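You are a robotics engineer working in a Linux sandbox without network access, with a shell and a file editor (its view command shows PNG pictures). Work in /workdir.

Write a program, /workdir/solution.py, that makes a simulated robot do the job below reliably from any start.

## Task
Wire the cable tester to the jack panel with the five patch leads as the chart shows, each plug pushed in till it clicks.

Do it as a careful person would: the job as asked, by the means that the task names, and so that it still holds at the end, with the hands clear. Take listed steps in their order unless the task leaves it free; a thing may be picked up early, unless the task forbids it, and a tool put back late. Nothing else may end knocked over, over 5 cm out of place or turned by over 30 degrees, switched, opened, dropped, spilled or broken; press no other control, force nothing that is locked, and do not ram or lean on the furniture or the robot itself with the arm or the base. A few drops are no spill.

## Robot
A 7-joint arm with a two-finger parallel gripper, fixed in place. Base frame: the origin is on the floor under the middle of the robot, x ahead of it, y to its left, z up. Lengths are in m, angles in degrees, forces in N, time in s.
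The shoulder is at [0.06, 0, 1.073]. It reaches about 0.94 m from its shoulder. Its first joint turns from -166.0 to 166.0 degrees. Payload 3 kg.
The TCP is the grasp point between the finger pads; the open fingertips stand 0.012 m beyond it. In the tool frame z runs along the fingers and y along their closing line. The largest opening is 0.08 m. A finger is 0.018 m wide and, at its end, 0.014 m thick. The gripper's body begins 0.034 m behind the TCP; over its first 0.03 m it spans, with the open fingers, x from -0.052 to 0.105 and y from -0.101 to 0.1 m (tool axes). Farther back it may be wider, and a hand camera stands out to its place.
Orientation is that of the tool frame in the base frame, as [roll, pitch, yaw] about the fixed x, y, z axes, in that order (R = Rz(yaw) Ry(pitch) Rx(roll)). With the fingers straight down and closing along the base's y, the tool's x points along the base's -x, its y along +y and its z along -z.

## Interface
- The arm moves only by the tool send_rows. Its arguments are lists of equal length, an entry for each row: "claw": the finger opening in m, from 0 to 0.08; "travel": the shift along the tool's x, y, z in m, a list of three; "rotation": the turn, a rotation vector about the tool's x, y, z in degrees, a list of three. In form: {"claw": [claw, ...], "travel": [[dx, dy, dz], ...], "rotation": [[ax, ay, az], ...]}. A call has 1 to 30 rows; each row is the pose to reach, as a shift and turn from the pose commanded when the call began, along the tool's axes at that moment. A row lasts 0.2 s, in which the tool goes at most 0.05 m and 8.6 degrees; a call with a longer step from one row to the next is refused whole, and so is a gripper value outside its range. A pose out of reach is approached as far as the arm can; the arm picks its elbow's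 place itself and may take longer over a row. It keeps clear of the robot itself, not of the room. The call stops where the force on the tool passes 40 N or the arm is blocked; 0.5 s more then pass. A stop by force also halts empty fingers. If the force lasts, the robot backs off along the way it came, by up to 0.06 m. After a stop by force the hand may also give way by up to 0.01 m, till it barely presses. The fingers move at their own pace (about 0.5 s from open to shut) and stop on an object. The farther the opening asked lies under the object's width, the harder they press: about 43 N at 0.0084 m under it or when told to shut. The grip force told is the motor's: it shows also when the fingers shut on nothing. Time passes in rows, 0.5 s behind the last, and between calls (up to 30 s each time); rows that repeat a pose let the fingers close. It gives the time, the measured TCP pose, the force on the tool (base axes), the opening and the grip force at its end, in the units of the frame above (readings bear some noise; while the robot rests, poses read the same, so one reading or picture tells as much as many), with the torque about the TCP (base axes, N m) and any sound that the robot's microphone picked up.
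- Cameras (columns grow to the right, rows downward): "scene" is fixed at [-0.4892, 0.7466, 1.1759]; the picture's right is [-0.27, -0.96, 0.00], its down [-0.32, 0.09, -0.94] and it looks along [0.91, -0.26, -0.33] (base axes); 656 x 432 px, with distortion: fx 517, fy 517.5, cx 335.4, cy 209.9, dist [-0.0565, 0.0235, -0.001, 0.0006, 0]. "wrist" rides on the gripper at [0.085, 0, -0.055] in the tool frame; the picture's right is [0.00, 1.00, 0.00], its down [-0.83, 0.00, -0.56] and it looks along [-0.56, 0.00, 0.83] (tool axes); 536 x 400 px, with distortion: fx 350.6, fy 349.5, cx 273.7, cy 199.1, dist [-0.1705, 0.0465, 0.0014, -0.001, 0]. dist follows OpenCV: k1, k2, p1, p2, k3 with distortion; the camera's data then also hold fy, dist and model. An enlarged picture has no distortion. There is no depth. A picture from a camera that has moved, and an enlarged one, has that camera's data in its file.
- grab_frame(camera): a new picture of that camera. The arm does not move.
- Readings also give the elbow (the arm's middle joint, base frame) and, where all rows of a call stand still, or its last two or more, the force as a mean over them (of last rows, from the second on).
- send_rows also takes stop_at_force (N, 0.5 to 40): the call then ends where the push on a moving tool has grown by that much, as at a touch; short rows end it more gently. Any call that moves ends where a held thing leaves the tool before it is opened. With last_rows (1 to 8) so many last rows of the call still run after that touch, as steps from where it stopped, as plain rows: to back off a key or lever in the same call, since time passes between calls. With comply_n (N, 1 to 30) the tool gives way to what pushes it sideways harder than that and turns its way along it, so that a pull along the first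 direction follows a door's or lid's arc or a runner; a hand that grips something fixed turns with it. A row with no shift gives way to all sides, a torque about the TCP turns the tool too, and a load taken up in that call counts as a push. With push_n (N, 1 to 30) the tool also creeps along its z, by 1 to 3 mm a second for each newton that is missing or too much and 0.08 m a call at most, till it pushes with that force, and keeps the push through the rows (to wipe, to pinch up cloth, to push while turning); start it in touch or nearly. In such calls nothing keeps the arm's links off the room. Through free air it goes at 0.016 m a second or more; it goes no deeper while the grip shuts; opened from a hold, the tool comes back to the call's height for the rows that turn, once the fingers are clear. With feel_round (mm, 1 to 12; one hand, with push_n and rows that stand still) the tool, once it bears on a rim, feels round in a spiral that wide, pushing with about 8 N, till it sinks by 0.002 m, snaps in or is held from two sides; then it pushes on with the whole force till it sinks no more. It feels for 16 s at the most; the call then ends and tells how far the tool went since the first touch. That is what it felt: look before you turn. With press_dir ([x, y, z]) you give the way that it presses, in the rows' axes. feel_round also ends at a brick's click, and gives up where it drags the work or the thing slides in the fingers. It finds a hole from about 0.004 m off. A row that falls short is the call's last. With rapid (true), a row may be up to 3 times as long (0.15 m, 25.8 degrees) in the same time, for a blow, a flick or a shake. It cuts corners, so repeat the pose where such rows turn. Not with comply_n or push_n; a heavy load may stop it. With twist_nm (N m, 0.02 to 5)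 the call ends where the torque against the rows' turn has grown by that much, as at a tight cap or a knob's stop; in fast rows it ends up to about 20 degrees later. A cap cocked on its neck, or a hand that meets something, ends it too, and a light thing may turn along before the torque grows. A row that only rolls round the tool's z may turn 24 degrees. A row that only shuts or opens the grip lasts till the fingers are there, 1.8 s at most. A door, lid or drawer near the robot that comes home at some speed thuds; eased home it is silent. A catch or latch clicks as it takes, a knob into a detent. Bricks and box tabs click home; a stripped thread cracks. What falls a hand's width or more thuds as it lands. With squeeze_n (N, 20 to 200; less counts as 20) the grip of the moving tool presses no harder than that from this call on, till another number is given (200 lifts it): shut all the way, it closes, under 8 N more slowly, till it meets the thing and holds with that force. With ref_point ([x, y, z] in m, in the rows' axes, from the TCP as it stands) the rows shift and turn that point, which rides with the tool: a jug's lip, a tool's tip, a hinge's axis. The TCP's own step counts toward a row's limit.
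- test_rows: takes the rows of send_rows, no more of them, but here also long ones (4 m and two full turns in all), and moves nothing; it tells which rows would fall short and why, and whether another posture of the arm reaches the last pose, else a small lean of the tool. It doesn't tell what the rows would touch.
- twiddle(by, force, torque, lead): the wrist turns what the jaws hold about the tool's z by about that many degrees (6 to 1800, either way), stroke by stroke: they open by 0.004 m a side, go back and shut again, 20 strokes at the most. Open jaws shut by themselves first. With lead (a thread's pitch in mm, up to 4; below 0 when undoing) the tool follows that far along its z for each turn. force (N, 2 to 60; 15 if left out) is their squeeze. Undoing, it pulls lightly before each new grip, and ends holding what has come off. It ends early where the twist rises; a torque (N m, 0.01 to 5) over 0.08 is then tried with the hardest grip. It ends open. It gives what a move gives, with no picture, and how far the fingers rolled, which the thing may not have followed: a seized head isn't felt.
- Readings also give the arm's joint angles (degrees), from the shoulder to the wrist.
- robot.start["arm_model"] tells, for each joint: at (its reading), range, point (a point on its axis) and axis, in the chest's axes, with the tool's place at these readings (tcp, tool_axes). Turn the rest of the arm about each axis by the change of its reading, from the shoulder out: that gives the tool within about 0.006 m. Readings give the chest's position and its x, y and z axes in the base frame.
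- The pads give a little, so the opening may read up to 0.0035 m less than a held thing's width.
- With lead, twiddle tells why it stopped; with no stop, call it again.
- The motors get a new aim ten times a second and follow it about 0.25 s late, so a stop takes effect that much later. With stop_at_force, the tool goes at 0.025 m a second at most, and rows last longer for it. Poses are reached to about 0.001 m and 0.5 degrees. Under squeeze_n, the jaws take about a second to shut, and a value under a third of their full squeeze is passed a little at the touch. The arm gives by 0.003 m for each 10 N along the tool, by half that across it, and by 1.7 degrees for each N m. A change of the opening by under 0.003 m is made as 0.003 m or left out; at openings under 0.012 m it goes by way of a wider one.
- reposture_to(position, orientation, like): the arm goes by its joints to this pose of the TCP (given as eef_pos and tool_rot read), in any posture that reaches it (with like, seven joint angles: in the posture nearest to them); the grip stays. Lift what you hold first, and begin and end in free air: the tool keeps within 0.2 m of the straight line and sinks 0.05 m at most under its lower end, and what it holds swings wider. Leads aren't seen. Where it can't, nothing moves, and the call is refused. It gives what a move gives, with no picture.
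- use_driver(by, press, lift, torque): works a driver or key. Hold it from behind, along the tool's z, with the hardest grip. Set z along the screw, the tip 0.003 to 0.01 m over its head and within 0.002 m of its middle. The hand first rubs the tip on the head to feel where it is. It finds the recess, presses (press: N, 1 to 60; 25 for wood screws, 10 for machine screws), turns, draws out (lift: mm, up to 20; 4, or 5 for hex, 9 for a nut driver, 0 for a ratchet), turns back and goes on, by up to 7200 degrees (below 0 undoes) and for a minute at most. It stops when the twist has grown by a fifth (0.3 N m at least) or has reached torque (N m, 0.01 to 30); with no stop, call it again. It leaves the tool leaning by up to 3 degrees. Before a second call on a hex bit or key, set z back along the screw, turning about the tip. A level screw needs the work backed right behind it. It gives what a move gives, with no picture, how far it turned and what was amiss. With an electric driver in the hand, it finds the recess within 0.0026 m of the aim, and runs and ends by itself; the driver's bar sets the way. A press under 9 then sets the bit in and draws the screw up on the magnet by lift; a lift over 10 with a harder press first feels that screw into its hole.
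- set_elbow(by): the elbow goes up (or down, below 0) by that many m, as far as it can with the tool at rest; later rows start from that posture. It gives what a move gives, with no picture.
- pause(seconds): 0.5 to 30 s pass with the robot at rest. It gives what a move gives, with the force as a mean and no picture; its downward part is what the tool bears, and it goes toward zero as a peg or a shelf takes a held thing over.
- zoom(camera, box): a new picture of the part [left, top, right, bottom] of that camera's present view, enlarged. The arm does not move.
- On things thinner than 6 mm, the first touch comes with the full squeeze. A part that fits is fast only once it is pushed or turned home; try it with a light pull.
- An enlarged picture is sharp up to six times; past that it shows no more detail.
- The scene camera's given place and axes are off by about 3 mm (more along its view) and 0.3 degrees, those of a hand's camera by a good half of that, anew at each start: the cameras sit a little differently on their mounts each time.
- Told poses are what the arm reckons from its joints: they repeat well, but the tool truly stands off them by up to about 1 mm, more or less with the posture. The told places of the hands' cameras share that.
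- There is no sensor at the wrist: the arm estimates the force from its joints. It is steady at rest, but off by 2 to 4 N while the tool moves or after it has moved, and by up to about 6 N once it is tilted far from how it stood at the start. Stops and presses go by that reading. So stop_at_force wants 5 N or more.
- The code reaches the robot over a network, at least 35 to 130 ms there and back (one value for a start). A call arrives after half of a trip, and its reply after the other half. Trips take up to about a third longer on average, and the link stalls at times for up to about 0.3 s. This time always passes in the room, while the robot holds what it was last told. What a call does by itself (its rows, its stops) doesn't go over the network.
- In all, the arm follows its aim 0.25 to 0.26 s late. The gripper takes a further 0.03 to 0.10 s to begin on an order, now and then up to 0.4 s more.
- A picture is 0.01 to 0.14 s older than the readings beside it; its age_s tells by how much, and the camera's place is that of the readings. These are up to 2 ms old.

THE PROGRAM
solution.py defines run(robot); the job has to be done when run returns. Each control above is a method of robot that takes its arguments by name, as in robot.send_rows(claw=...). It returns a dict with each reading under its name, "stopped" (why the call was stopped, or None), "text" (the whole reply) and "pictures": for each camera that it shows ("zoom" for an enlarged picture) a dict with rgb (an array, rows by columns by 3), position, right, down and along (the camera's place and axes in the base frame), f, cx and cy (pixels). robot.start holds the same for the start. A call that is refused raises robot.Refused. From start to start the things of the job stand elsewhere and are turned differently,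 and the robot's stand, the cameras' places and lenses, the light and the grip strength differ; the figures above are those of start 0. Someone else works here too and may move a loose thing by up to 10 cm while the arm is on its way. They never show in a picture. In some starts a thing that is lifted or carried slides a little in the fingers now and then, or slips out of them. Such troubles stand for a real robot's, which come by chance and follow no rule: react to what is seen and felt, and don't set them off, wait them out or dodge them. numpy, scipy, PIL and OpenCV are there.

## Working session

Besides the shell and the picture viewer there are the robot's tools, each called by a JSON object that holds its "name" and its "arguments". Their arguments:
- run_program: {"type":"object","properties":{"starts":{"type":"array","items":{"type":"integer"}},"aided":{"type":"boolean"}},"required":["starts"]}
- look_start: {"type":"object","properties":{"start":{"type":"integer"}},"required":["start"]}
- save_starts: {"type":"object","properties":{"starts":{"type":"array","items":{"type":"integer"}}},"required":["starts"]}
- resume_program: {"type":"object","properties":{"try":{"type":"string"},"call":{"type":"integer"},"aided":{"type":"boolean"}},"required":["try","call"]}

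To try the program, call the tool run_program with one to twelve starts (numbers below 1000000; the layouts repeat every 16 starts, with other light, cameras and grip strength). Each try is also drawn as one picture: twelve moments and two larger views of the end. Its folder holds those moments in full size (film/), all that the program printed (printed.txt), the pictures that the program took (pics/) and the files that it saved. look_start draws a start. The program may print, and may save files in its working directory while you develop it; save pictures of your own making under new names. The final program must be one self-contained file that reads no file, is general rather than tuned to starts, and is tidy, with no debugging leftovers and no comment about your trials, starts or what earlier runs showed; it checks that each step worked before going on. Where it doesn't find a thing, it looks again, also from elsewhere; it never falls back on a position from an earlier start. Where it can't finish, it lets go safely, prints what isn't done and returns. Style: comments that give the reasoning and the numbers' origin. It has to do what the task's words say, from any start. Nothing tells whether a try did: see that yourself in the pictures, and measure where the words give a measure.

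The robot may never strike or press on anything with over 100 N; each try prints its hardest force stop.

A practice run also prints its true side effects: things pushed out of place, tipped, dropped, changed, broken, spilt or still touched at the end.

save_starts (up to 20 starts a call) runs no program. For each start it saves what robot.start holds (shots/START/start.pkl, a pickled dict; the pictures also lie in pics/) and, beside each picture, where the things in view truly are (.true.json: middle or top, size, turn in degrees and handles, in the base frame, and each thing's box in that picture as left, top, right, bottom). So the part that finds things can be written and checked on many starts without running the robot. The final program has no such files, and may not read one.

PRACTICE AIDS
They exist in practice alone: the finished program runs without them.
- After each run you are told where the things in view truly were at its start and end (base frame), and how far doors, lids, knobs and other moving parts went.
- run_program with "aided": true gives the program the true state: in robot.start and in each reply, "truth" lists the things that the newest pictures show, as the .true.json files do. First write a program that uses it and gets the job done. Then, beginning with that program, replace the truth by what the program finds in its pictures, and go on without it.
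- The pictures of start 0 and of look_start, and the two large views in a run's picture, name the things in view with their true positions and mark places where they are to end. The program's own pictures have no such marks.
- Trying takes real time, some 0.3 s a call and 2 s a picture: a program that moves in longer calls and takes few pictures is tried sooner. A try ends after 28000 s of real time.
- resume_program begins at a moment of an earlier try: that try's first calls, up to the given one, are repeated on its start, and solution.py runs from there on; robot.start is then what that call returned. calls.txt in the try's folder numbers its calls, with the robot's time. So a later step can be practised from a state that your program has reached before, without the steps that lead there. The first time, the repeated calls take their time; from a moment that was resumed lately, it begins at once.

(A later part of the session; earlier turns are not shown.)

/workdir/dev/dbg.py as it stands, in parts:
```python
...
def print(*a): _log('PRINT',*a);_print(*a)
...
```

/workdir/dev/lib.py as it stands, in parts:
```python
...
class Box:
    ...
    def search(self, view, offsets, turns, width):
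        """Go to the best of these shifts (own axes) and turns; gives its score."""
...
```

```bash
cd /workdir; cat dev/p5_see.py; cat dev/dbg.py; cat dev/sumr.py; cat dev/brief.py
```

```text
# ---------------------------------------------------- leads in the pictures

UNSEEN, MAT, OTHER, RED, YELLOW, BLUE, WHITE, GREY = range(8)
NAMES = {RED: "red", YELLOW: "yellow", BLUE: "blue", WHITE: "white", GREY: "grey"}
# In the green channel a grey plug is 1.35 to 1.55 times as bright as the mat
# round it, whatever the light, and a white one about twice.
WHITE_OVER_MAT = 1.65


def classify(colour):
    """A label for each pixel, and its brightness against the mat nearby."""
    hue, saturation, value = cv2.split(cv2.cvtColor(colour / 255, cv2.COLOR_RGB2HSV))
    labels = np.full(hue.shape, OTHER, np.uint8)
    lit = value > 0.08
    labels[lit & (hue > 120) & (hue < 188) & (saturation > 0.36)] = MAT
    labels[lit & (np.abs(wrap(hue)) < 16) & (saturation > 0.4)] = RED
    labels[lit & (hue > 33) & (hue < 75) & (saturation > 0.42)] = YELLOW
    labels[lit & (hue > 197) & (hue < 245) & (saturation > 0.42)] = BLUE
    mat = cv2.erode((labels == MAT).astype(np.float32), np.ones((3, 3)))
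    # The floor is green too, but far darker than the mat.
    green = colour[..., 1]
    mat *= green > 0.6 * np.percentile(green[mat > 0], 75) if mat.any() else 0
    nearby = lambda layer: cv2.blur(cv2.blur(layer, (41, 41)), (41, 41)) + 1e-6
    ratio = green * nearby(mat) / nearby(mat * green + 1e-3)
    ratio[green > 245] = 2.0  # only white outshines the camera's range
    pale = (labels == OTHER) & (saturation <= 0.4) & (ratio > 0.7)
    labels[pale] = np.where(cv2.dilate(ratio, np.ones((3, 3))) > WHITE_OVER_MAT, WHITE, GREY)[pale]
    return labels, ratio


def alike(labels, colour):
    """Where labels have this colour. White and grey count as one, as single
    pixels do not tell them apart."""
    return labels >= WHITE if colour >= WHITE else labels == colour


def cover(layer, pixels, value):
    """Paint the convex hull of the pixels."""
    hull = cv2.convexHull(np.round(16 * np.clip(pixels, -2000, 2000)).astype(np.int32))
    cv2.fillConvexPoly(layer, hull, value, shift=4)


def tube(x, radius):
    turns = np.linspace(0, 2 * np.pi, 8, endpoint=False)
    return np.c_[np.full(8, x), radius * np.cos(turns), radius * np.sin(turns)]


# The convex parts of a plug: body (its edges are rounded), boot, the first of the cord.
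PLASTIC = [grid([-0.0127, 0.0127], [-0.0067, 0.0067], [-0.006, 0.006]),
           np.vstack([tube(-0.013, 0.005), tube(BOOT_END, 0.003)]),
           np.vstack([tube(BOOT_END, 0.002), tube(BOOT_END - 0.006, 0.002)])]
NOSE = grid([0.013, NOSE_END - 0.001], [-0.0058, 0.0058], [-0.004, 0.004])
CELL = 0.00075  # m to a cell of the patches in which plugs are matched
STENCIL = 48    # cells from a stencil's middle to its rim
LEAST_SCORE = 0.6  # a clear plug gives 0.8 to 0.9, a shapeless blot about 0.5


def stencil(heading, slope, pale):
    """Weights for a plug's colour and for the mat; a perfect silhouette sums to 1.

    The silhouette is cast, along a line of sight with this slope, on the level
    of the plug's axis. The nose is a mirror: it may look like a pale plug, but
    never like the mat.
    """
    def cast(*parts):
        layer = np.zeros((2 * STENCIL + 1,) * 2, np.uint8)
        for part in parts:
            points = part @ turned(heading).T
            cover(layer, (points[:, :2] - slope * points[:, 2:]) / CELL + STENCIL, 1)
        return layer

    # The nose hides those parts of the body that are lower than its own top.
    nose_top = NOSE[:, 2].max()
    plastic = cast(*PLASTIC) & ~cast(NOSE) | cast(np.maximum(PLASTIC[0], (-1, -1, nose_top)))
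    whole = cast(*PLASTIC, NOSE)
    cord = cast(np.vstack([tube(BOOT_END, 0.002), tube(BOOT_END - 0.012, 0.0035)]))
    round_it = cv2.dilate(whole, cv2.getStructuringElement(cv2.MORPH_ELLIPSE, (11, 11)))
    round_it[((whole if pale else plastic) | cord) > 0] = 0
    nose = cast(NOSE[NOSE[:, 2] == nose_top]) & ~plastic
    return np.float32(np.dstack([plastic / plastic.sum() - round_it / round_it.sum(),
                                 -1.0 * pale * nose / plastic.sum()]))


class Sight:
    """A picture of the bench with a label for each pixel. `hulls` are the sets
    of points whose insides hide the bench: the boxes and the fingers."""

    def __init__(self, view, hulls):
        self.view = view
        self.all_labels, self.ratio = classify(view.colour)
        self.labels = self.all_labels.copy()
        self.mat_level = np.percentile(view.colour[..., 1] * (self.labels == MAT), 80)
        for points in hulls:
            cover(self.labels, view.project(points), UNSEEN)

    def labels_at(self, points, off_the_bench=False):
        pixels = self.view.project(points)
        column, row = np.moveaxis(np.clip(pixels + 0.5, 0, self.view.size - 1).astype(int), -1, 0)
        labels = self.all_labels if off_the_bench else self.labels
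        return np.where(self.view.shows(pixels, 0), labels[row, column], UNSEEN)

    def slope_to(self, point):
        ray = point - self.view.origin
        return ray[:2] / ray[2]

    def layer(self, colour):
        return np.float32(alike(self.labels, colour))

    def match(self, colour, near, headings, reach):
        """The plug that fits best within `reach` of a point."""
        cells = int(reach / CELL) + STENCIL
        patch = near + grid(*[np.arange(-cells, cells + 1) * CELL] * 2, [0.0])[:, (1, 0, 2)]
        layers = np.dstack([self.layer(colour), self.layer(MAT)])
        shown = self.view.sample(layers, self.view.project(patch)).reshape(2 * cells + 1, -1, 2)
        scores = np.array([cv2.matchTemplate(shown, stencil(h, self.slope_to(near), colour >= WHITE),
                                             cv2.TM_CCORR) for h in headings])
        k, row, column = np.unravel_index(scores.argmax(), scores.shape)
        shift = (np.array([column, row]) - cells + STENCIL) * CELL
        return Plug(colour, near + np.r_[shift, 0.0], headings[k], scores.max())

    def thick_spots(self, colour):
        """Places on the bench where the colour is far thicker than a cord."""
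        view, spots = self.view, []
        thick = cv2.distanceTransform(np.uint8(self.layer(colour)), cv2.DIST_L2, 5)
        peaks = np.argwhere((thick > 2) & (thick == cv2.dilate(thick, np.ones((5, 5)))))
        for row, column in sorted(peaks, key=lambda p: -thick[tuple(p)]):
            place = view.at_height((column, row), BENCH_Z + BODY[2])
            radius = thick[row, column] * (place - view.origin) @ view.axes[2] / view.focal[0]
            if 0.0045 < radius < 0.016 and all(np.linalg.norm(place - s) > 0.012 for s in spots):
                spots.append(place)
        return spots

    def cord_behind(self, plug):
        """How much of the first 2 cm of cord shows behind a plug, from 0 to 1."""
        fan = grid(np.arange(-0.03, -0.051, -0.004), span(0.4, 0.025), [0.0])
        fan[:, 1] *= fan[:, 0] + 0.015
        shown = self.view.sample(self.layer(plug.colour),
                                 self.view.project(plug.middle + fan @ plug.axes.T))
        return shown.reshape(6, -1).max(1).mean()

    def plug_near(self, colour, place):
        """The plug at a thick spot, or None."""
        rough = self.match(colour, place, np.arange(0, 360, 15.0), 0.016)
        if rough.score < LEAST_SCORE - 0.1:
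            return None
        # A pale plug's nose looks much like its boot; the cord tells them apart.
        plug = max((self.match(colour, rough.middle, rough.heading + turn + span(12, 2), 0.005)
                    for turn in (0, 180)), key=lambda p: p.score + 0.2 * self.cord_behind(p))
        # Half a plug may fit the wrong way round, so all of it has to show.
        ends = plug.middle + grid([-0.032, 0.0, 0.032], [-0.005, 0.005], [0.0]) @ plug.axes.T
        if plug.score < LEAST_SCORE or (self.labels_at(ends) == UNSEEN).any():
            return None
        top = plug.middle + grid(span(0.008, 0.002), span(0.003, 0.0015), [0.005]) @ plug.axes.T
        plug.shine = float(np.median(self.view.sample(self.ratio, self.view.project(top))))
        if colour >= WHITE:
            plug.colour = WHITE if plug.shine > WHITE_OVER_MAT else GREY
        return plug

    def plugs(self, wanted):
        """The plugs in this picture at places for which `wanted` holds."""
        found = [self.plug_near(colour, place) for colour in (RED, YELLOW, BLUE, WHITE)
                 for place in self.thick_spots(colour) if wanted(place)]
        return [plug for plug in found if plug]


class Plan:
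    """The bench from above, in the tester's axes, out of several sights."""

    STEP = 0.002

    def __init__(self, tester, sights):
        self.tester = tester
        xs, ys = np.arange(-0.3, 0.3, self.STEP), np.arange(-0.85, 0.65, self.STEP)
        self.corner = np.array([xs[0], ys[0]])
        points = tester.origin + grid(xs, ys, [0.003 - JACK_HEIGHT]) @ tester.axes.T
        labels, best = np.zeros(len(points), np.uint8), np.full(len(points), np.inf)
        for sight in sights:
            shown = sight.labels_at(points)
            away = np.linalg.norm(points - sight.view.origin, axis=1)
            take = (shown != UNSEEN) & (away < best)
            labels[take], best[take] = shown[take], away[take]
        self.labels, self.points = labels.reshape(len(xs), len(ys)), points.reshape(len(xs), len(ys), 3)

        def mat_between(values, strip, low, high):
            # The mat ends at the rim: 1 cm, so more than a cord, with hardly any of it.
            share = (strip == MAT).sum(1) / np.maximum((strip != UNSEEN).sum(1), 1)
            rim = values[ndimage.binary_opening(share < 0.2, np.ones(5))]
            return (rim[rim < low].max(initial=values[0]), rim[rim > high].min(initial=values[-1]))

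        self.front = mat_between(xs, self.labels[:, np.abs(ys + 0.12) < 0.4], -0.08, 0.0)[0]
        self.ends = mat_between(ys, self.labels[(xs > self.front) & (xs < 0.1)].T, -0.42, 0.16)
        # The rim is as pale as a lead, and a few cells by themselves are a speck.
        leads = (self.labels >= RED) & ((self.labels < WHITE) | (self.inside(self.points) > 0.008))
        parts, _ = ndimage.label(leads, np.ones((3, 3)))
        self.leads = self.labels * (leads & (np.bincount(parts.ravel())[parts] > 12))

    def inside(self, points):
        """How far points lie inside the mat's front and ends."""
        x, y, _ = np.moveaxis(self.tester.local(points), -1, 0)
        return np.minimum(x - self.front, np.minimum(y - self.ends[0], self.ends[1] - y))

    def at(self, layer, points):
        cells = np.round((self.tester.local(points)[..., :2] - self.corner) / self.STEP).astype(int)
        return layer[tuple(np.moveaxis(np.clip(cells, 0, np.array(layer.shape) - 1), -1, 0))]

    def stretches(self, colour):
        """(point, heading) wherever 24 mm of bare cord of this colour run nearly straight."""
        cells = self.points[self.leads == colour]
        for cell in cells[::4]:
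            near = cells[np.linalg.norm(cells - cell, axis=1) < 0.012]
            # So long a piece of a 4 mm cord covers 24 cells.
            if len(near) > 18:
                spread, directions = np.linalg.eigh(np.cov(near[:, :2].T))
                if np.sqrt(spread[0]) < 0.002 and np.sqrt(spread[1]) > 0.006:
                    yield near.mean(0), heading_of(directions[:, 1])

    def room(self, own, noses):
        """For each cell, how far it is to a lead other than the one of this colour.
        Its plugs' metal noses are named, as they look like bits of a pale lead."""
        others = (self.leads > 0) & ~ndimage.binary_dilation(self.leads == own, iterations=2)
        for nose in noses:
            others &= np.linalg.norm(self.points - nose, axis=2) > 0.016
        return ndimage.distance_transform_edt(~others) * self.STEP


def distinct(plugs):
    """The best of each plug's sightings, best first."""
    kept = []
    for plug in sorted(plugs, key=lambda p: -p.score):
        if all(np.linalg.norm(plug.middle - k.middle) > 0.012 for k in kept):
            kept.append(plug)
    return kept


# ================= practice add-on (not part of the final program)
import pickle, time
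T0=time.process_time()
DBG=dict(n=0,truth=[],t0=time.time())
def _J(a): return str(np.round(a.reply['joint angles']).astype(int).tolist()).replace(' ','')
def _mm(B,p): return np.round(B.tester.local(np.array(p))*1000).astype(int).tolist()
def _keep(tag,job,v):
    DBG['n']+=1;arm=job.arm;B=job.bench
    pickle.dump(dict(rgb=v.rgb,position=v.origin,right=v.axes[0],down=v.axes[1],along=v.axes[2],f=v.focal[0],fy=v.focal[1],cx=v.centre[0],cy=v.centre[1],dist=v.dist,tcp=arm.pose.position,axes=arm.axes,width=arm.width,truth=DBG['truth'],
        T=B and (B.tester.origin,B.tester.heading),P=B and (B.panel.origin,B.panel.heading),seated=B and {(c,b.name):s for (c,b),s in B.seated.items()}),open(f"{DBG['n']:03d}_{tag}.pkl",'wb'))
def _look(self):
    r=self.call(self.robot.grab_frame,camera='wrist');DBG['truth']=r.get('truth',[])
    v=View(r['pictures']['wrist'],self.axes@self.camera_shift);_keep('L',DBG['job'],v);return v
Arm.look=_look
def _true(colour,near):
    ts=[t for t in DBG['truth'] if t['name']==NAMES[colour]+' patch plug']
    return min(ts,key=lambda t:np.linalg.norm(t['centre']-near),default=None)
def _wrap(cls,name,before=None,after=None):
    f=getattr(cls,name)
    def g(self,*a,**k):
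        if before: before(self,*a)
        r=f(self,*a,**k)
        if after: after(self,r,*a)
        return r
    setattr(cls,name,g)
def _log(*a):
    open('log.txt','a').write(f"[{DBG['job'].arm.reply['t']:.0f}s #{DBG['n']} c{DBG['calls']}] "+' '.join(str(x) for x in a)+'\n')
DBG['calls']=0
class _Spy:
    def __init__(s,r): s.r=r
    def __getattr__(s,n):
        v=getattr(s.r,n)
        if n in ('start','Refused'): return v
        def g(**k):
            DBG['calls']+=1
            try: r=v(**k)
            except s.r.Refused as e: _log('REFUSED',n,e);raise
            if 'joint angles' in r: open('joints.txt','a').write(f"{DBG['calls']} {n} {np.round(r['joint angles']).astype(int).tolist()} {r['eef_pos']} {r['wrist_force']}\n")
            if n=='pause' and 'truth' in s.r.start: DBG['calls']+=1;s.r.grab_frame(camera='scene')
            if n=='reposture_to': DBG['rep']=DBG.get('rep',0)+1
            if r.get('stopped') and n!='test_rows':
                key=__import__('re').sub(r'[0-9.]+','#',r['stopped'])
                DBG.setdefault('why',collections.Counter())[key[:90]]+=1
                if not ('stop_at_force' in k or 'push_n' in k) or 'passed' in key or 'block' in key or DBG['why'][key[:90]]==1: _log('STOPPED',n,[x for x in k if x not in ('claw','travel','rotation')],r['stopped'][:130],r['wrist_force'],r['eef_pos'])
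            if 'heard' in r['text'] and 'snap' not in r['text']: _log('HEARD',[l for l in r['text'].split('\n') if 'heard' in l])
            return r
        return g
_init=Job.__init__
def _i(self,robot): DBG['job']=self;_init(self,_Spy(robot))
Job.__init__=_i
def _sv(j,r):
    B=j.bench;_log('survey',len(B.sights),'seated',''.join(NAMES[c][0]+b.name[0].upper()+' ' for c,b in B.seated),'|',' '.join(f"{NAMES[p.colour][0]}{_mm(B,p.middle)[:2]}h{wrap(p.heading-B.tester.heading):.0f}" for p in sorted(B.plugs,key=lambda p:p.colour)).replace(', ',','))
_wrap(Job,'survey',after=_sv)
def _lc(j,r,plug,h):
    if r is None: return _log(' close',NAMES[plug.colour],'NONE')
    t=_true(plug.colour,plug.middle)
    _log(' close',NAMES[plug.colour],'sc',round(r.score,2),'moved',np.round((r.middle-plug.middle)@plug.axes*1000,1)[:2],*(['err',np.round((r.middle-t['centre'])@r.axes*1000+(1,0,0),1),round(wrap(r.heading-t['yaw']-90)),'size',t['size'],'tilt',t['tilt'],t['foot_top_z']] if t else []))
_wrap(Job,'look_closely',after=_lc)
_wrap(Job,'take',before=lambda j,p:_log(' take',NAMES[p.plug.colour],p.grip.facing,p.grip.lean,'skew',p.skew,'cord'*p.on_cord,'twist',round(p.pose.twist),*(['roll',p.pose.roll] if p.pose.roll else [])),after=lambda j,r,p:_log('  w',j.arm.width,'F',j.arm.reply['grasp_force'],'dz',round((j.arm.pose.position[2]-p.pose.position[2])*1000,1),_J(j.arm)))
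_wrap(Job,'lay',before=lambda j,l:_log(' lay',l.box.name if l.box else 'K',l.side,l.chord,*([] if l.box else [np.round(l.end*1000),l.heading])))
_wrap(Job,'set_down',before=lambda j,p:_log(' set down',_mm(j.bench,p.position)))
_wrap(Job,'haul',before=lambda j,p:_log(' HAUL',NAMES[p.plug.colour]))
_wrap(Job,'press_home',before=lambda j:_log(' PRESS HOME'))
_wrap(Job,'unhook',before=lambda j:_log(' UNHOOK'))
_wrap(Job,'unplug',before=lambda j,c,b:_log(' UNPLUG',NAMES[c],b.name))
def _pre(arm,d,f,s):
    if DBG["job"].held is None: DBG["p0"]=arm.pose.position;return
    j=DBG['job']
    if 'truth' in j.robot.start:
        arm.look();want=arm.pose.position-(turned(heading_of(d),arm.pose.tilt-25)@WIRING_GRIP.place)
        t=_true(j.held.plug.colour,want)
        if t: _log('  in hand',np.round((t['centre']-want)@turned(heading_of(d))*1000-(1,0,0),1),'tilt',t['tilt'],'yaw',round(wrap(t['yaw']+90-heading_of(d))),'w',arm.width)
    DBG['p0']=arm.pose.position
def _post(arm,r,d,f,s):
    _log('  push',f,s,r,np.round((arm.pose.position-DBG['p0'])@turned(heading_of(d))*1000,1),_J(arm),'' if r else str(arm.reply['stopped'])[18:70])
_wrap(Arm,'push',_pre,_post)
def _mv(arm,r,*way):
    if not r and not arm.reply['stopped']: _log('  short',np.round((way[-1].position-arm.pose.position)*1000),round(way[-1].heading-arm.pose.heading),_J(arm))
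_wrap(Arm,'move',after=_mv)
_print=print
def print(*a): _log('PRINT',*a);_print(*a)
_run=run
def run(robot):
    try: _run(robot)
    finally: _log('end; real',round(time.time()-DBG['t0']),'cpu',round(time.process_time()-T0),'repostures',DBG.get('rep'),dict(DBG.get('why',{})))
# sumr.py RUN : one block per start with the notable events
import sys,glob,re
for d in sorted(glob.glob(f'/workdir/runs/{sys.argv[1]}_start*'),key=lambda d:int(d.split('start')[1])):
    n=int(d.split('start')[1]);L=open(d+'/log.txt').read().split('\n')
    cnt=lambda k:sum(k in l for l in L)
    print(f"== {n} (L{n%16}) rounds {cnt('survey')} shifts {cnt('set down')} unplug {cnt('UNPLUG')} pushF {sum('push' in l and 'False' in l for l in L)} roll {cnt(' roll ')} short {cnt(' short ')} refused {cnt('REFUSED')}",L[-2][:40])
    for l in L:
        if ('PRINT' in l and 'All five' not in l) or ('passed' in l and 'end;' not in l) or 'UNHOOK' in l or 'HAUL' in l or 'PRESS' in l or ('block' in l and 'end;' not in l) or ('HEARD' in l and 'pop' not in l): print('   ',l[:150])
# brief.py run/start colour : compact history of one lead
import sys,re
run=sys.argv[1].replace('/','_start');c=sys.argv[2];on=False;out=[];cur=''
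for l in open(f'/workdir/runs/{run}/log.txt'):
    n=re.match(r'\[\d+s #(\d+) c(\d+)\]',l);l=l.split('] ',1)[1].strip()
    if l.startswith('survey'):
        if on: out.append(cur)
        on=False;cur=f"c{n[2]} "+''.join(re.findall(r' %s[TP]'%c[0],l.split('|')[0]))+''.join(re.findall(r' %s\[\S+'%c[0],l.split('|')[1]))+' >';continue
    if c in l: on=True
    m=re.match(r'close \w+ sc (\S+).*tilt (\d+) \[(\S+), (\S+)\]',l)
    if m: cur+=f" #{n[1]} t{m[2]} top{float(m[4])*1000-740:.0f}"
    elif l.startswith('take'): cur+=' '+','.join(l.replace('skew','').replace('twist ','tw').split()[2:])
    elif l.startswith('w '): cur+=f" w{float(l.split()[1])*1000:.1f}"
    elif l.startswith('lay'): cur+=' L'+l[4].upper()+l.split(' ',2)[2].replace('.0 ','/')
    elif l.startswith('push'): cur+=' p'+l.split()[3][0]+l.split('[')[1].split()[0]
    elif l.startswith('in hand'): cur+=' ih'+re.sub(r'\s+',',',l[8:].split(' w ')[0].replace('tilt ','t').replace('yaw ','y'))
    elif l.startswith('PRINT'): cur+=' !'+l.replace(c,'').replace('the ','').replace(' plug','')[23:50]
    elif l.startswith('set down'): cur+=' sd'
    elif l.startswith(('UNPLUG','short','HEARD')): cur+=' '+l[:6]
print('\n'.join(out))
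```

```bash
cd /workdir; cat dev/p3_boxes.py dev/p6_chart.py; python dev/brief.py 059/124 yellow | head -90
```

```text
# ---------------------------------------------------- tester and jack panel

BENCH_Z = 0.74       # the bench's height; the touch at each grip makes up for a misfit
JACK_HEIGHT = 0.044  # of the jacks' middles over the bench
JACK_PITCH = 0.036


class Box:
    """The tester or the panel. Its origin is amid the row of jacks, on the
    front of their bezels; x goes into the box and y to the left. The sizes
    were measured in rectified pictures."""

    def __init__(self, name, jacks, half_width, depth, top):
        self.name, self.half_width, self.depth, self.top = name, half_width, depth, top
        self.offsets = (np.arange(jacks)[::-1] - (jacks - 1) / 2) * JACK_PITCH
        self.origin, self.heading = None, None
        edges = []
        for y in self.offsets:
            # A bezel is a bright ring, 21.1 x 19.7 mm outside and 15.9 x 14.6 inside.
            for a, b, bright in ((0.01055, 0.00985, -1), (0.00793, 0.00728, 1)):
                for k in (-1, 1):
                    edges += [((0, y + k * a, -0.8 * b), (0, y + k * a, 0.8 * b), (0, k * bright, 0)),
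                              ((0, y - 0.8 * a, k * b), (0, y + 0.8 * a, k * b), (0, 0, k * bright))]
        self.bezels = Outline(edges, 0.003)

    @property
    def axes(self):
        return turned(self.heading)

    def point(self, x=0.0, y=0.0, z=0.0):
        return self.origin + self.axes @ (x, y, z)

    def local(self, points):
        return (points - self.origin) @ self.axes

    def jack(self, index):
        return self.point(y=self.offsets[index])

    def blocks(self):
        """The case and the strip by which it is screwed down, as (origin, axes, low, high)."""
        w, d = self.half_width + 0.002, self.depth
        return [(self.origin, self.axes, np.array(low), np.array(high)) for low, high in (
            ((0.0, -w, -JACK_HEIGHT), (d, w, self.top)),
            ((d / 2 - 0.016, -w - 0.018, -JACK_HEIGHT), (d / 2 + 0.016, w + 0.018, -0.04)))]

    def search(self, view, offsets, turns, width):
        """Go to the best of these shifts (own axes) and turns; gives its score."""
        origins = self.origin + offsets @ self.axes.T
        scores = np.array([edge_scores(view, self.bezels, origins, turned(self.heading + t), width)
                           for t in turns])
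        t, k = np.unravel_index(scores.argmax(), scores.shape)
        self.origin, self.heading = origins[k], self.heading + turns[t]
        return scores.max()

    def fit(self, view):
        """Settle on the bezels in a picture; gives the share met of each jack's edges."""
        self.search(view, grid(span(0.004, 0.001), span(0.003, 0.001), span(0.003, 0.001)),
                    span(2, 1), 1.0)
        found, met = fit_outline(view, self.bezels, lambda q: (q[:3], turned(q[3])),
                                 np.r_[self.origin, self.heading], [0.003] * 3 + [2.0], (2, 1.5, 1.5))
        self.origin, self.heading = found[:3], found[3]
        return met.reshape(len(self.offsets), -1).mean(1)


def orange_in(view):
    hue, saturation, value = cv2.split(cv2.cvtColor(view.colour / 255, cv2.COLOR_RGB2HSV))
    return (hue > 10) & (hue < 37) & (saturation > 0.6) & (value > 0.2)


def tester_glimpse(view):
    """The middle of the largest orange thing on the bench within reach, or None."""
    mask = cv2.morphologyEx(orange_in(view).astype(np.uint8), cv2.MORPH_OPEN, np.ones((5, 5)))
    count, _, stats, middles = cv2.connectedComponentsWithStats(mask)
    for k in 1 + np.argsort(-stats[1:, cv2.CC_STAT_AREA]):
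        if stats[k, cv2.CC_STAT_AREA] > 300 and view.ray(middles[k])[2] < 0:
            place = view.at_height(middles[k], BENCH_Z + 0.07)
            if np.hypot(*(place - SHOULDER)[:2]) < 0.95:
                return place
    return None


def place_tester(tester, view, rough):
    """A first pose for the tester, from its orange top and front."""
    w, d, top = tester.half_width, tester.depth, tester.top
    orange = np.vstack([grid([0.008, d - 0.008], span(w - 0.008, 0.023), [top]),
                        grid([0.0], span(w - 0.008, 0.023), [-0.035])])
    other = np.vstack([grid([d + 0.008], span(w, 0.025), [top]),
                       grid([0.03, 0.06, 0.09], [-w - 0.012, w + 0.012], [top]),
                       grid([0.0], span(w - 0.01, 0.0225), [-0.008, 0.026, -JACK_HEIGHT - 0.01])])
    layer = cv2.GaussianBlur(orange_in(view).astype(np.float32), (0, 0), 2.5)
    facing = heading_of(rough - SHOULDER)
    best = -np.inf
    for heading in facing + span(75, 3):
        axes = turned(heading)
        origins = (rough * (1, 1, 0) + grid(span(0.06, 0.005), span(0.06, 0.005), [0.0])
                   + (BENCH_Z + JACK_HEIGHT) * UP - axes[:, 0] * d / 2)
        shown = lambda points: view.sample(
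            layer, view.project(origins[:, None] + points @ axes.T)).mean(1)
        scores = shown(orange) - shown(other)
        if scores.max() > best:
            best, tester.origin, tester.heading = scores.max(), origins[scores.argmax()], heading
    return best


# --------------------------------------------------------------- the chart

LETTERS, DIGITS = "ABCDE", "123456"
# A plain bold typeface, as strokes through corners (column, row).
STROKES = {"A": "08 30 40 78,16 66", "B": "44 65 67 58 08 00 40 51 53 44 04",
           "C": "72 61 40 30 11 03 05 17 38 48 67 76", "D": "00 08 48 67 75 73 61 40 00",
           "E": "60 00 08 68,04 54", "1": "12 30 38,18 58", "2": "02 10 40 51 53 16 08 58",
           "3": "01 10 40 51 53 34 24,34 55 57 48 18 07", "4": "48 40 06 66",
           "5": "50 10 04 23 43 54 57 48 18 07", "6": "51 40 20 02 06 18 48 57 54 43 23 05"}
# The chart's layout in lengths of a colour bar, measured in rectified pictures:
ROW_PITCH = 0.135    # from row to row
GLYPH_OUT = 0.655    # from a bar's middle to its letter or digit
LEGIBLE = 0.75       # a clear sign has a likeness of 0.8 to 0.95


def standard(ink):
    """A glyph cut to its own size, blurred and scaled to unit length."""
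    count, parts, stats, _ = cv2.connectedComponentsWithStats(np.uint8(ink > 0.5))
    if count < 2:
        return np.zeros(24 * 24)
    x, y, w, h, _ = stats[1 + stats[1:, cv2.CC_STAT_AREA].argmax()]
    cut = cv2.getRectSubPix(np.float32(ink), (int(1.2 * w) + 1, int(1.2 * h) + 1),
                            (x + (w - 1) / 2, y + (h - 1) / 2))
    small = cv2.GaussianBlur(cv2.resize(cut, (24, 24), interpolation=cv2.INTER_AREA), (0, 0), 1.0)
    return unit(small.ravel() - small.mean() + 1e-9)


def drawn(sign):
    ink = np.zeros((100, 100), np.uint8)
    for stroke in STROKES[sign].split(","):
        corners = np.array([[int(c) for c in corner] for corner in stroke.split()])
        cv2.polylines(ink, [20 + 7 * corners], False, 1, 10)
    return standard(ink)


def read_signs(view, places, right, down, signs):
    """Which of the signs stands at each place, none twice, and the worst likeness.

    `right` and `down` span half of the cell that holds a sign.
    """
    cell = grid(*[np.linspace(-1, 1, 60)] * 2) @ np.array([down, right])
    shapes = []
    for place in places:
        grey = view.sample(view.grey, view.project(place + cell)).reshape(60, 60)
        ground = np.median(grey)
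        ink = np.abs(grey - ground)
        shapes.append(standard(np.minimum(ink / (np.percentile(ink, 97) + 1e-6), 1.0)))
    likeness = np.array(shapes) @ np.array([drawn(sign) for sign in signs]).T
    rows, chosen = linear_sum_assignment(-likeness)
    return chosen, likeness[rows, chosen].min()


def bar_ends(view, mask):
    """The pixels of the two ends of the largest bar in a mask, left one first, or None."""
    # Closing bridges the lettering on the bar, opening drops the cords.
    mask = cv2.morphologyEx(np.uint8(mask), cv2.MORPH_CLOSE, np.ones((5, 21)))
    mask = cv2.morphologyEx(mask, cv2.MORPH_OPEN, np.ones((5, 5)))
    for contour in sorted(cv2.findContours(mask, cv2.RETR_EXTERNAL, cv2.CHAIN_APPROX_NONE)[0],
                          key=cv2.contourArea, reverse=True):
        corners = cv2.boxPoints(cv2.minAreaRect(contour))
        sides = np.linalg.norm(corners - np.roll(corners, -1, 0), axis=1)
        if sides.max() > 5 * sides.min() and cv2.contourArea(contour) > 0.6 * sides[0] * sides[1]:
            ends = (corners + np.roll(corners, -1, 0))[np.argmin(sides[:2])::2] / 2
            rays = view.ray(ends)
            return ends if np.cross(rays[0], rays[1])[2] < 0 else ends[::-1]
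    return None


def read_chart(view):
    """{colour: (number of the letter, number of the digit)}, counted from 0, or None.

    The three strong colours give the sheet's pose for each guess of their
    rows; the right guess is the one under which all ten signs can be read.
    """
    labels, _ = classify(view.colour)
    strong = (RED, YELLOW, BLUE)
    ends = [bar_ends(view, labels == colour) for colour in strong]
    if any(e is None for e in ends):
        return None
    flat = (view.ray(np.vstack(ends)) @ view.axes.T)[:, :2].copy()
    best, chart = LEGIBLE, None
    for rows in itertools.permutations(range(5), 3):
        sheet = np.array([(x, row * ROW_PITCH, 0.0) for row in rows for x in (-0.5, 0.5)])
        _, turn, shift = cv2.solvePnP(sheet, flat, np.eye(3), None, flags=cv2.SOLVEPNP_SQPNP)
        # The sheet's true size is not known, and not needed to find its pixels.
        right, down, back = cv2.Rodrigues(turn)[0].T @ view.axes
        origin = view.origin + shift.ravel() @ view.axes
        misses = view.project(origin + sheet[:, :2] @ [right, down]) - np.vstack(ends)
        if np.abs(misses).max() > 4 or back @ (origin - view.origin) < 0:
            continue
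        middles = origin + np.outer(np.arange(5) * ROW_PITCH, down)
        cell = (0.11 * right, ROW_PITCH / 2 * down)
        letters, first = read_signs(view, middles - GLYPH_OUT * right, *cell, LETTERS)
        digits, second = read_signs(view, middles + GLYPH_OUT * right, *cell, DIGITS)
        if min(first, second) > best:
            # Of the two other bars, the brighter is the white one.
            paint = lambda row: np.median(view.sample(view.grey, view.project(
                middles[row] + np.outer(span(0.45, 0.01), right))))
            pale = sorted(set(range(5)) - set(rows), key=paint, reverse=True)
            best = min(first, second)
            chart = {colour: (int(letters[row]), int(digits[row]))
                     for colour, row in zip(strong + (WHITE, GREY), list(rows) + pale)}
    return chart
c23  y[-61,94]h-178 y[-66,39]h178 > 180,0,0,tw-5 w13.4 sd
c44  y[-62,93]h-178 y[-142,40]h176 > 0,25,-15,tw159 w13.6 LT-1/0.34 pF19. pF19.9 pF20.3 pF21.6 short  short  short  short  pF21.2 LK-1/0.14 [  0. 270.] 150 sd ! did not click into tester.
c378  y[16,277]h126 y[74,297]h-150 > 0,25,0,tw179 w12.0 0,25,0,tw179,roll,20.0 w12.2 LK1 0.14 [-120.  330.] 180 sd ! lay on its side.
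c415  y[-99,204]h126 y[-117,323]h-169 > 0,25,0,tw157 w12.2 0,25,0,tw157,roll,20.0 w12.2 0,25,0,tw158,roll,-20.0 w12.2 LK1 0.18 [-120.  390.] 180 sd ! lay on its side. HEARD 
c472  > ! cord cannot be gripped whe
c492  > ! cord cannot be gripped whe
c516  > ! cord cannot be gripped whe
c541  > ! cord cannot be gripped whe
c561  > ! cord cannot be gripped whe
c585  > ! cord cannot be gripped whe
c605  > ! cord cannot be gripped whe
c629  > 0,0,0,cord,tw94 ! is out of reach.
c656  > ! cord cannot be gripped whe
c678  > ! cord cannot be gripped whe
c702  > ! cord cannot be gripped whe
c723  > ! cord cannot be gripped whe
c747  > ! cord cannot be gripped whe
c771  > ! cord cannot be gripped whe
c793  > 0,0,0,cord,tw80 !fingers missed .
c823  > ! cord cannot be gripped whe
c844  > ! cord cannot be gripped whe
c863  > ! cord cannot be gripped whe
c882  > ! cord cannot be gripped whe
c906  > ! cord cannot be gripped whe
c928  > ! cord cannot be gripped whe
c947  > ! cord cannot be gripped whe
c966  > ! cord cannot be gripped whe
c987  > ! cord cannot be gripped whe
c1009  > ! cord cannot be gripped whe
c1031  > 0,0,0,cord,tw10 short  ! is out of reach.
c1062  > 180,0,0,cord,tw-88 short  ! is out of reach.
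c1093  > 180,0,0,cord,tw192 short  ! is out of reach.
c1125  > short  0,0,0,cord,tw39 ! is out of reach.
c1152  > 180,-25,0,cord,tw196 !fingers missed .
c1184  > 0,25,0,cord,tw12 short  !fingers missed . short 
c1215  > ! cord cannot be gripped whe
c1236  > 180,0,0,cord,tw-98 !fingers missed .
c1265  > ! cord cannot be gripped whe
c1286  > ! cord cannot be gripped whe
c1307  > ! cord cannot be gripped whe
c1328  > ! cord cannot be gripped whe
c1350  > ! cord cannot be gripped whe
c1370  > ! cord cannot be gripped whe
c1394  > ! cord cannot be gripped whe
c1415  > ! cord cannot be gripped whe
c1436  > ! cord cannot be gripped whe
c1458  > ! cord cannot be gripped whe
c1477  > ! cord cannot be gripped whe
c1498  > ! cord cannot be gripped whe
c1523  > ! cord cannot be gripped whe
c1543  > ! cord cannot be gripped whe
c1567  > ! cord cannot be gripped whe
c1588  > 180,25,0,cord,tw186 short  ! is out of reach. short 
c1616  > ! cord cannot be gripped whe
c1637  > ! cord cannot be gripped whe
c1657  > ! cord cannot be gripped whe
c1681  > ! cord cannot be gripped whe
c1702  > 0,0,0,cord,tw83 !fingers missed .
c1732  > ! cord cannot be gripped whe
c1753  > ! cord cannot be gripped whe
```

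```bash
cd /workdir; head -60 runs/059_start124/log.txt | cut -c1-200; grep -n "yellow" runs/059_start124/log.txt | head -30 | cut -c1-160
```

```text
[27s #9 c23] survey 3 seated  | r[-146,198]h167 r[-135,253]h167 y[-61,94]h-178 y[-66,39]h178 b[-110,-388]h-174 b[-105,-443]h-173 w[-110,-173]h-107 w[-57,-191]h-109 g[-100,-530]h165 g[-114,-583]h165
[42s #10 c26]  close yellow sc 0.92 moved [1.  2.2]
[42s #10 c26]  take yellow 180 0 skew 0  twist -5
[50s #10 c32]   w 0.0134 F 43.2 dz -0.9 [55,23,-4,149,12,8,-4]
[52s #10 c33]  set down [-143, 40, -26]
[66s #13 c44] survey 3 seated  | r[-146,197]h169 r[-135,252]h167 y[-62,93]h-178 y[-142,40]h176 b[-110,-389]h-174 b[-105,-444]h-174 w[-110,-174]h-107 w[-57,-192]h-109 g[-99,-531]h165 g[-114,-584]h165
[84s #14 c48]  close yellow sc 0.89 moved [ 3.2 -0.8]
[84s #14 c48]  take yellow 0 25 skew -15  twist 159
[93s #14 c55]   w 0.0136 F 43.0 dz 0.1 [43,21,3,147,11,37,-172]
[93s #14 c55]  lay tester -1.0 0.34
[114s #14 c63] STOPPED send_rows ['push_n', 'feel_round', 'press_dir'] stopped in row 3: it sank and bears again, or is held from two sides; the commanded pose is now the measured one [0.3, 0.1, -0.9]
[127s #14 c63]   push 30 4 False [19.  -0.5 -5.4] [38,28,23,150,38,-25,-28] it sank and bears again, or is held from two sides; 
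[138s #14 c68]   push 30 7 False [19.9  0.1 -3.8] [39,27,22,150,40,-23,-29] it sank and bears again, or is held from two sides; 
[150s #14 c73]   push 30 6 False [20.3 -0.1 -1.5] [64,25,-11,153,-1,-22,11] it sank and bears again, or is held from two sides; 
[163s #14 c78]   push 30 6 False [21.6  0.  -5.1] [63,24,-10,152,-2,-18,11] it sank and bears again, or is held from two sides; 
[165s #14 c80]   short [ 2.  1. -2.] 0 [66,27,-11,158,1,-33,10]
[166s #14 c81]   short [ 2.  1. -2.] 0 [68,27,-14,158,-1,-33,13]
[166s #14 c82]   short [ 1.  0. -3.] 0 [68,27,-14,158,-1,-33,13]
[167s #14 c83]   short [ 0.  0. -3.] 0 [68,27,-14,158,-1,-33,13]
[178s #14 c87]   push 30 7 False [21.2 -0.  -4.8] [61,22,-9,151,-5,-9,13] it sank and bears again, or is held from two sides; 
[179s #14 c88]  lay K -1.0 0.14 [  0. 270.] 150
[200s #14 c93]  set down [6, 267, -27]
[206s #14 c97] PRINT Trying again, as the yellow plug did not click into the tester.
[218s #17 c105] survey 3 seated  | r[-146,198]h169 r[-136,253]h167 y[74,297]h-150 y[16,277]h126 b[-110,-389]h-172 b[-105,-444]h-174 w[-106,-205]h-105 w[-54,-211]h-107 g[-115,-584]h165 g[-99,-531]h165
[234s #18 c108]  close white sc 0.94 moved [ 1.9 -1.1]
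[234s #18 c108]  take white 0 25 skew 30  twist -45
[248s #18 c115]   w 0.0136 F 43.7 dz 0.3 [-112,-38,135,152,-17,-14,80]
[248s #18 c115]  lay panel 1.0 0.25
[257s #18 c118] REFUSED reposture_to it found no way there; nothing moved
[259s #18 c120] REFUSED reposture_to it found no way there; nothing moved
[278s #18 c127]   push 30 4 True [23.8  0.3  1.4] [-20,34,30,133,-100,0,57] 
[293s #21 c137] survey 3 seated wP  | r[-146,198]h169 r[-135,252]h167 y[17,276]h126 y[74,297]h-152 b[-110,-388]h-174 b[-105,-443]h-174 w[-126,66]h47 g[-100,-530]h165 g[-114,-584]h165
[304s #22 c140]  close white sc 0.86 moved [-3.   0.9]
[304s #22 c140]  take white 0 25 skew 0  twist 40
[315s #22 c147]   w 0.0134 F 42.9 dz 0.5 [105,27,-45,154,120,34,-144]
[326s #22 c152]   push 30 4 True [23.6  0.1  1.9] [100,32,-44,139,113,16,-91] 
[330s #22 c155]   short [-208.   49.   93.] 27 [164,30,-107,154,60,30,-44]
[341s #25 c162] survey 3 seated wP wT  | r[-146,198]h167 r[-135,252]h167 y[17,277]h126 y[73,296]h-152 b[-111,-388]h-174 b[-106,-443]h-174 g[-101,-530]h165 g[-115,-584]h165
[360s #26 c167]  close red sc 0.94 moved [1.  0.2]
[360s #26 c167]  take red 0 25 skew 15  twist 156
[369s #26 c174]   w 0.0136 F 43.0 dz -0.1 [77,25,-6,139,18,41,-174]
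[369s #26 c174]  lay tester -1.0 0.28
[397s #26 c182]   push 30 4 True [23.5 -1.3  1.4] [65,26,-7,132,126,-3,-111] 
[401s #26 c185]   short [-178.   29.   89.] 26 [18,11,42,124,163,-33,-160]
[414s #29 c192] survey 3 seated wP wT rT  | r[-95,-217]h-58 y[16,277]h126 y[74,297]h-150 b[-111,-388]h-174 b[-105,-443]h-173 g[-99,-530]h165 g[-114,-584]h165
[426s #30 c195]  close red sc 0.94 moved [-1.3 -1.1]
[426s #30 c195]  take red 0 25 skew 15  twist -13
[436s #30 c202]   w 0.0138 F 42.9 dz -0.2 [-44,40,47,140,-126,28,110]
[449s #30 c207]   push 30 4 False [19.7  1.3  2.1] [-48,48,46,127,-76,11,12] it sank and bears again, or is held from two sides; 
[456s #30 c211]   push 30 7 False [23.4  0.4  0.2] [-48,48,46,126,-74,12,10] it sank and bears again, or is held from two sides; 
[464s #30 c216]   push 30 6 True [25.2 -0.1  1.8] [-46,48,44,126,-75,9,12] 
[480s #33 c226] survey 3 seated wP wT rT rP  | y[16,277]h126 y[74,297]h-150 b[-110,-388]h-172 b[-105,-443]h-172 g[-99,-530]h165 g[-115,-583]h165
[495s #34 c229]  close grey sc 0.86 moved [1.  0.3]
[495s #34 c229]  take grey 0 25 skew -15  twist 204
[504s #34 c236]   w 0.0136 F 42.8 dz 0.2 [-8,63,2,63,-12,77,-197]
[504s #34 c236]  lay panel 1.0 0.28
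[536s #34 c246]   push 30 4 True [24.2 -0.3  1.9] [5,27,19,133,71,1,-96] 
[548s #37 c255] survey 3 seated wP wT rT rP gP  | y[17,276]h126 y[74,296]h-150 b[-111,-388]h-174 b[-105,-443]h-174 g[-110,25]h60
[561s #38 c258]  close grey sc 0.88 moved [0. 0.]
[561s #38 c258]  take grey 0 0 skew 0  twist 59
2:[42s #10 c26]  close yellow sc 0.92 moved [1.  2.2]
3:[42s #10 c26]  take yellow 180 0 skew 0  twist -5
7:[84s #14 c48]  close yellow sc 0.89 moved [ 3.2 -0.8]
8:[84s #14 c48]  take yellow 0 25 skew -15  twist 159
23:[206s #14 c97] PRINT Trying again, as the yellow plug did not click into the tester.
86:[836s #54 c381]  close yellow sc 0.88 moved [0.5 0.9]
87:[836s #54 c381]  take yellow 0 25 skew 0  twist 179
89:[852s #54 c390]  take yellow 0 25 skew 0  twist 179 roll 20.0
94:[887s #54 c407] PRINT Trying again, as the yellow plug lay on its side.
96:[917s #58 c420]  close yellow sc 0.85 moved [6.4 2.5]
97:[917s #58 c420]  take yellow 0 25 skew 0  twist 157
99:[928s #58 c428]  take yellow 0 25 skew 0  twist 157 roll 20.0
101:[940s #58 c438]  take yellow 0 25 skew 0  twist 158 roll -20.0
105:[973s #58 c453] PRINT Trying again, as the yellow plug lay on its side.
108:[1022s #65 c472]  HAUL yellow
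109:[1044s #66 c476] PRINT Trying again, as the yellow cord cannot be gripped where it lies.
111:[1083s #73 c492]  HAUL yellow
112:[1111s #74 c496] PRINT Trying again, as the yellow cord cannot be gripped where it lies.
114:[1167s #81 c516]  HAUL yellow
115:[1194s #82 c521] PRINT Trying again, as the yellow cord cannot be gripped where it lies.
117:[1244s #89 c541]  HAUL yellow
118:[1267s #90 c545] PRINT Trying again, as the yellow cord cannot be gripped where it lies.
120:[1306s #97 c561]  HAUL yellow
121:[1332s #98 c566] PRINT Trying again, as the yellow cord cannot be gripped where it lies.
123:[1380s #105 c585]  HAUL yellow
124:[1404s #106 c589] PRINT Trying again, as the yellow cord cannot be gripped where it lies.
126:[1447s #113 c605]  HAUL yellow
127:[1474s #114 c610] PRINT Trying again, as the yellow cord cannot be gripped where it lies.
129:[1519s #121 c629]  HAUL yellow
130:[1541s #122 c633]  take yellow 0 0 skew 0 cord twist 94
```

```bash
cd /workdir; python - <<'E'
import glob,re
tot=0;first=0
for d in sorted(glob.glob('runs/05[169]_start*')):
    seq=[];last=''
    for l in open(d+'/log.txt'):
        if ' take ' in l or 'UNPLUG' in l or 'PRESS' in l:
            if seq:
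                tot+=1
                if len(seq)>1 or 'F' in seq[0]: print(d[5:],last,' | '.join(seq))
            seq=[];last=' '.join(l.split('] ')[1].split()[:6])
        m=re.search(r'push 30 (\d) (\w)\w+ \[(.*?)\] \[(.*?)\]',l)
        if m: seq.append(m[2]+' '+','.join(m[3].split()))
        m=re.search(r'  w (\S+)',l)
        if m: last+=' w'+m[1]
    if seq:
        tot+=1
        if len(seq)>1: print(d[5:],last,' | '.join(seq))
print(tot)
E
```

```text
051_start80 take yellow 0 25 skew -30 w0.0137 F 31.1,-0.5,0.7 | F 31.3,-0.5,0.7 | F 31.8,-0.,1.3 | F 31.5,0.5,3.7 | F 26.9,1.1,-1.3
051_start80 take white 0 25 skew 0 w0.0137 F 17.9,-0.8,1.1 | T 23.3,-0.5,0.6
051_start83 take grey 0 25 skew 0 w0.0138 F 16.2,-0.2,1.6 | F 20.4,0.1,0. | T 22.6,-0.4,0.4
051_start84 take red 0 25 skew 0 w0.0136 F 16.3,-0.2,3.7 | F 17.5,0.1,1.4 | T 23.6,0.2,0.2
051_start84 take blue 0 25 skew 15 w0.0136 F 20.9,-0.7,2.8 | T 25.4,0.4,1.8
051_start86 take grey 0 25 skew 0 w0.0137 F 18.2,0.7,1.3 | F 20.4,-0.,0.7 | T 25.4,0.1,1.6
051_start86 take red 0 25 skew 0 w0.0135 F 18.,-0.6,-1.4 | F 21.6,-0.,0.1 | F 18.,-0.5,-1.8 | F 17.,0.6,-0.5 | F 21.8,0.1,-1.7
051_start86 take red 0 25 skew 15 w0.0139 F 16.3,0.3,2.4 | F 17.2,0.4,0.2 | T 23.5,-0.2,-0.4
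051_start88 take white 0 25 skew 0 w0.0136 F 21.3,0.5,2.1 | F 25.3,0.4,4.3 | F 18.9,0.1,2.6 | F 20.,1.,3.4 | T 28.9,0.5,0.9
051_start89 take grey 0 25 skew 0 w0.0137 F 16.3,1.,1.4 | F 16.8,1.7,1.1 | T 24.1,1.5,0.
051_start91 take white 0 25 skew 0 w0.0137 F 16.,-0.2,1.4 | F 16.6,-0.1,0.4 | T 23.4,-0.4,0.1
056_start108 take yellow 0 25 skew -30 w0.0137 F 21.1,0.,-4.1 | F 23.1,-0.6,-2.4 | T 27.9,-0.4,-0.4
056_start108 take white 0 25 skew 30 w0.0137 F 19.,0.8,3.4 | F 19.4,0.9,1.1 | T 26.6,-0.5,1.3
056_start109 take blue 0 25 skew 15 w0.0138 F 18.,-0.9,1.4 | F 19.4,-0.3,-0.1 | T 25.2,-0.8,-0.3
056_start111 take grey 0 25 skew 0 w0.0138 F 14.1,-0.4,0.5 | F 14.,0.2,-0.2 | T 21.4,-0.8,0.1
056_start92 take yellow 0 25 skew -30 w0.0137 F 23.3,0.8,-0.1 | T 24.2,2.4,0.
056_start92 take yellow 0 25 skew 0 w0.0137 F 19.2,1.,-2.7
056_start92 take grey 0 25 skew -15 w0.0137 F 18.1,0.1,4.6 | T 24.3,0.8,4.8
056_start93 take white 0 25 skew 0 w0.0134 F 16.1,0.1,-1.5 | F 16.8,-0.,-0.9 | F 15.9,0.5,-1.2 | F 18.2,0.3,-1. | F 16.,-0.,-1.7 | F 20.4,-0.1,-2.6
056_start93 take blue 0 25 skew 0 w0.0138 F 16.7,-0.6,4. | F 17.3,-0.,2.3 | T 23.8,0.2,1.6
056_start93 take grey 0 25 skew -15 w0.0138 F 16.9,0.9,3.5 | F 17.2,1.2,2.5 | T 22.7,0.3,2.1
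056_start93 take yellow 0 25 skew 0 w0.0134 F 17.1,-0.3,-1.2 | F 18.6,-0.8,0.4 | F 17.9,-0.8,-0.3 | F 20.,-0.4,-0.6 | F 17.8,0.1,-4.4 | F 15.,-0.1,-1.8
059_start115 take grey 0 25 skew 0 w0.0138 F 16.8,1.6,1.2 | T 23.5,-0.4,-1.
059_start116 take blue 0 25 skew 30 w0.0139 F 19.8,-0.,5.2 | F 20.3,-0.3,3. | T 27.9,-0.9,1.3
059_start123 take white 0 25 skew 0 w0.0136 F 13.1,0.1,2.8 | T 20.5,-0.1,0.4
059_start124 take yellow 0 25 skew -15 w0.0136 F 19.,-0.5,-5.4 | F 19.9,0.1,-3.8 | F 20.3,-0.1,-1.5 | F 21.6,0.,-5.1 | F 21.2,-0.,-4.8
059_start124 take red 0 25 skew 15 w0.0138 F 19.7,1.3,2.1 | F 23.4,0.4,0.2 | T 25.2,-0.1,1.8
059_start124 take grey 0 25 skew 0 w0.0134 F 15.8,-1.4,-5.3 | F 15.3,-1.3,-4.1 | F 17.4,-0.4,-1.2 | F 19.2,-0.5,-1.4 | F 18.2,-0.,0.3 | T 26.4,-1.4,-1.7
338
```

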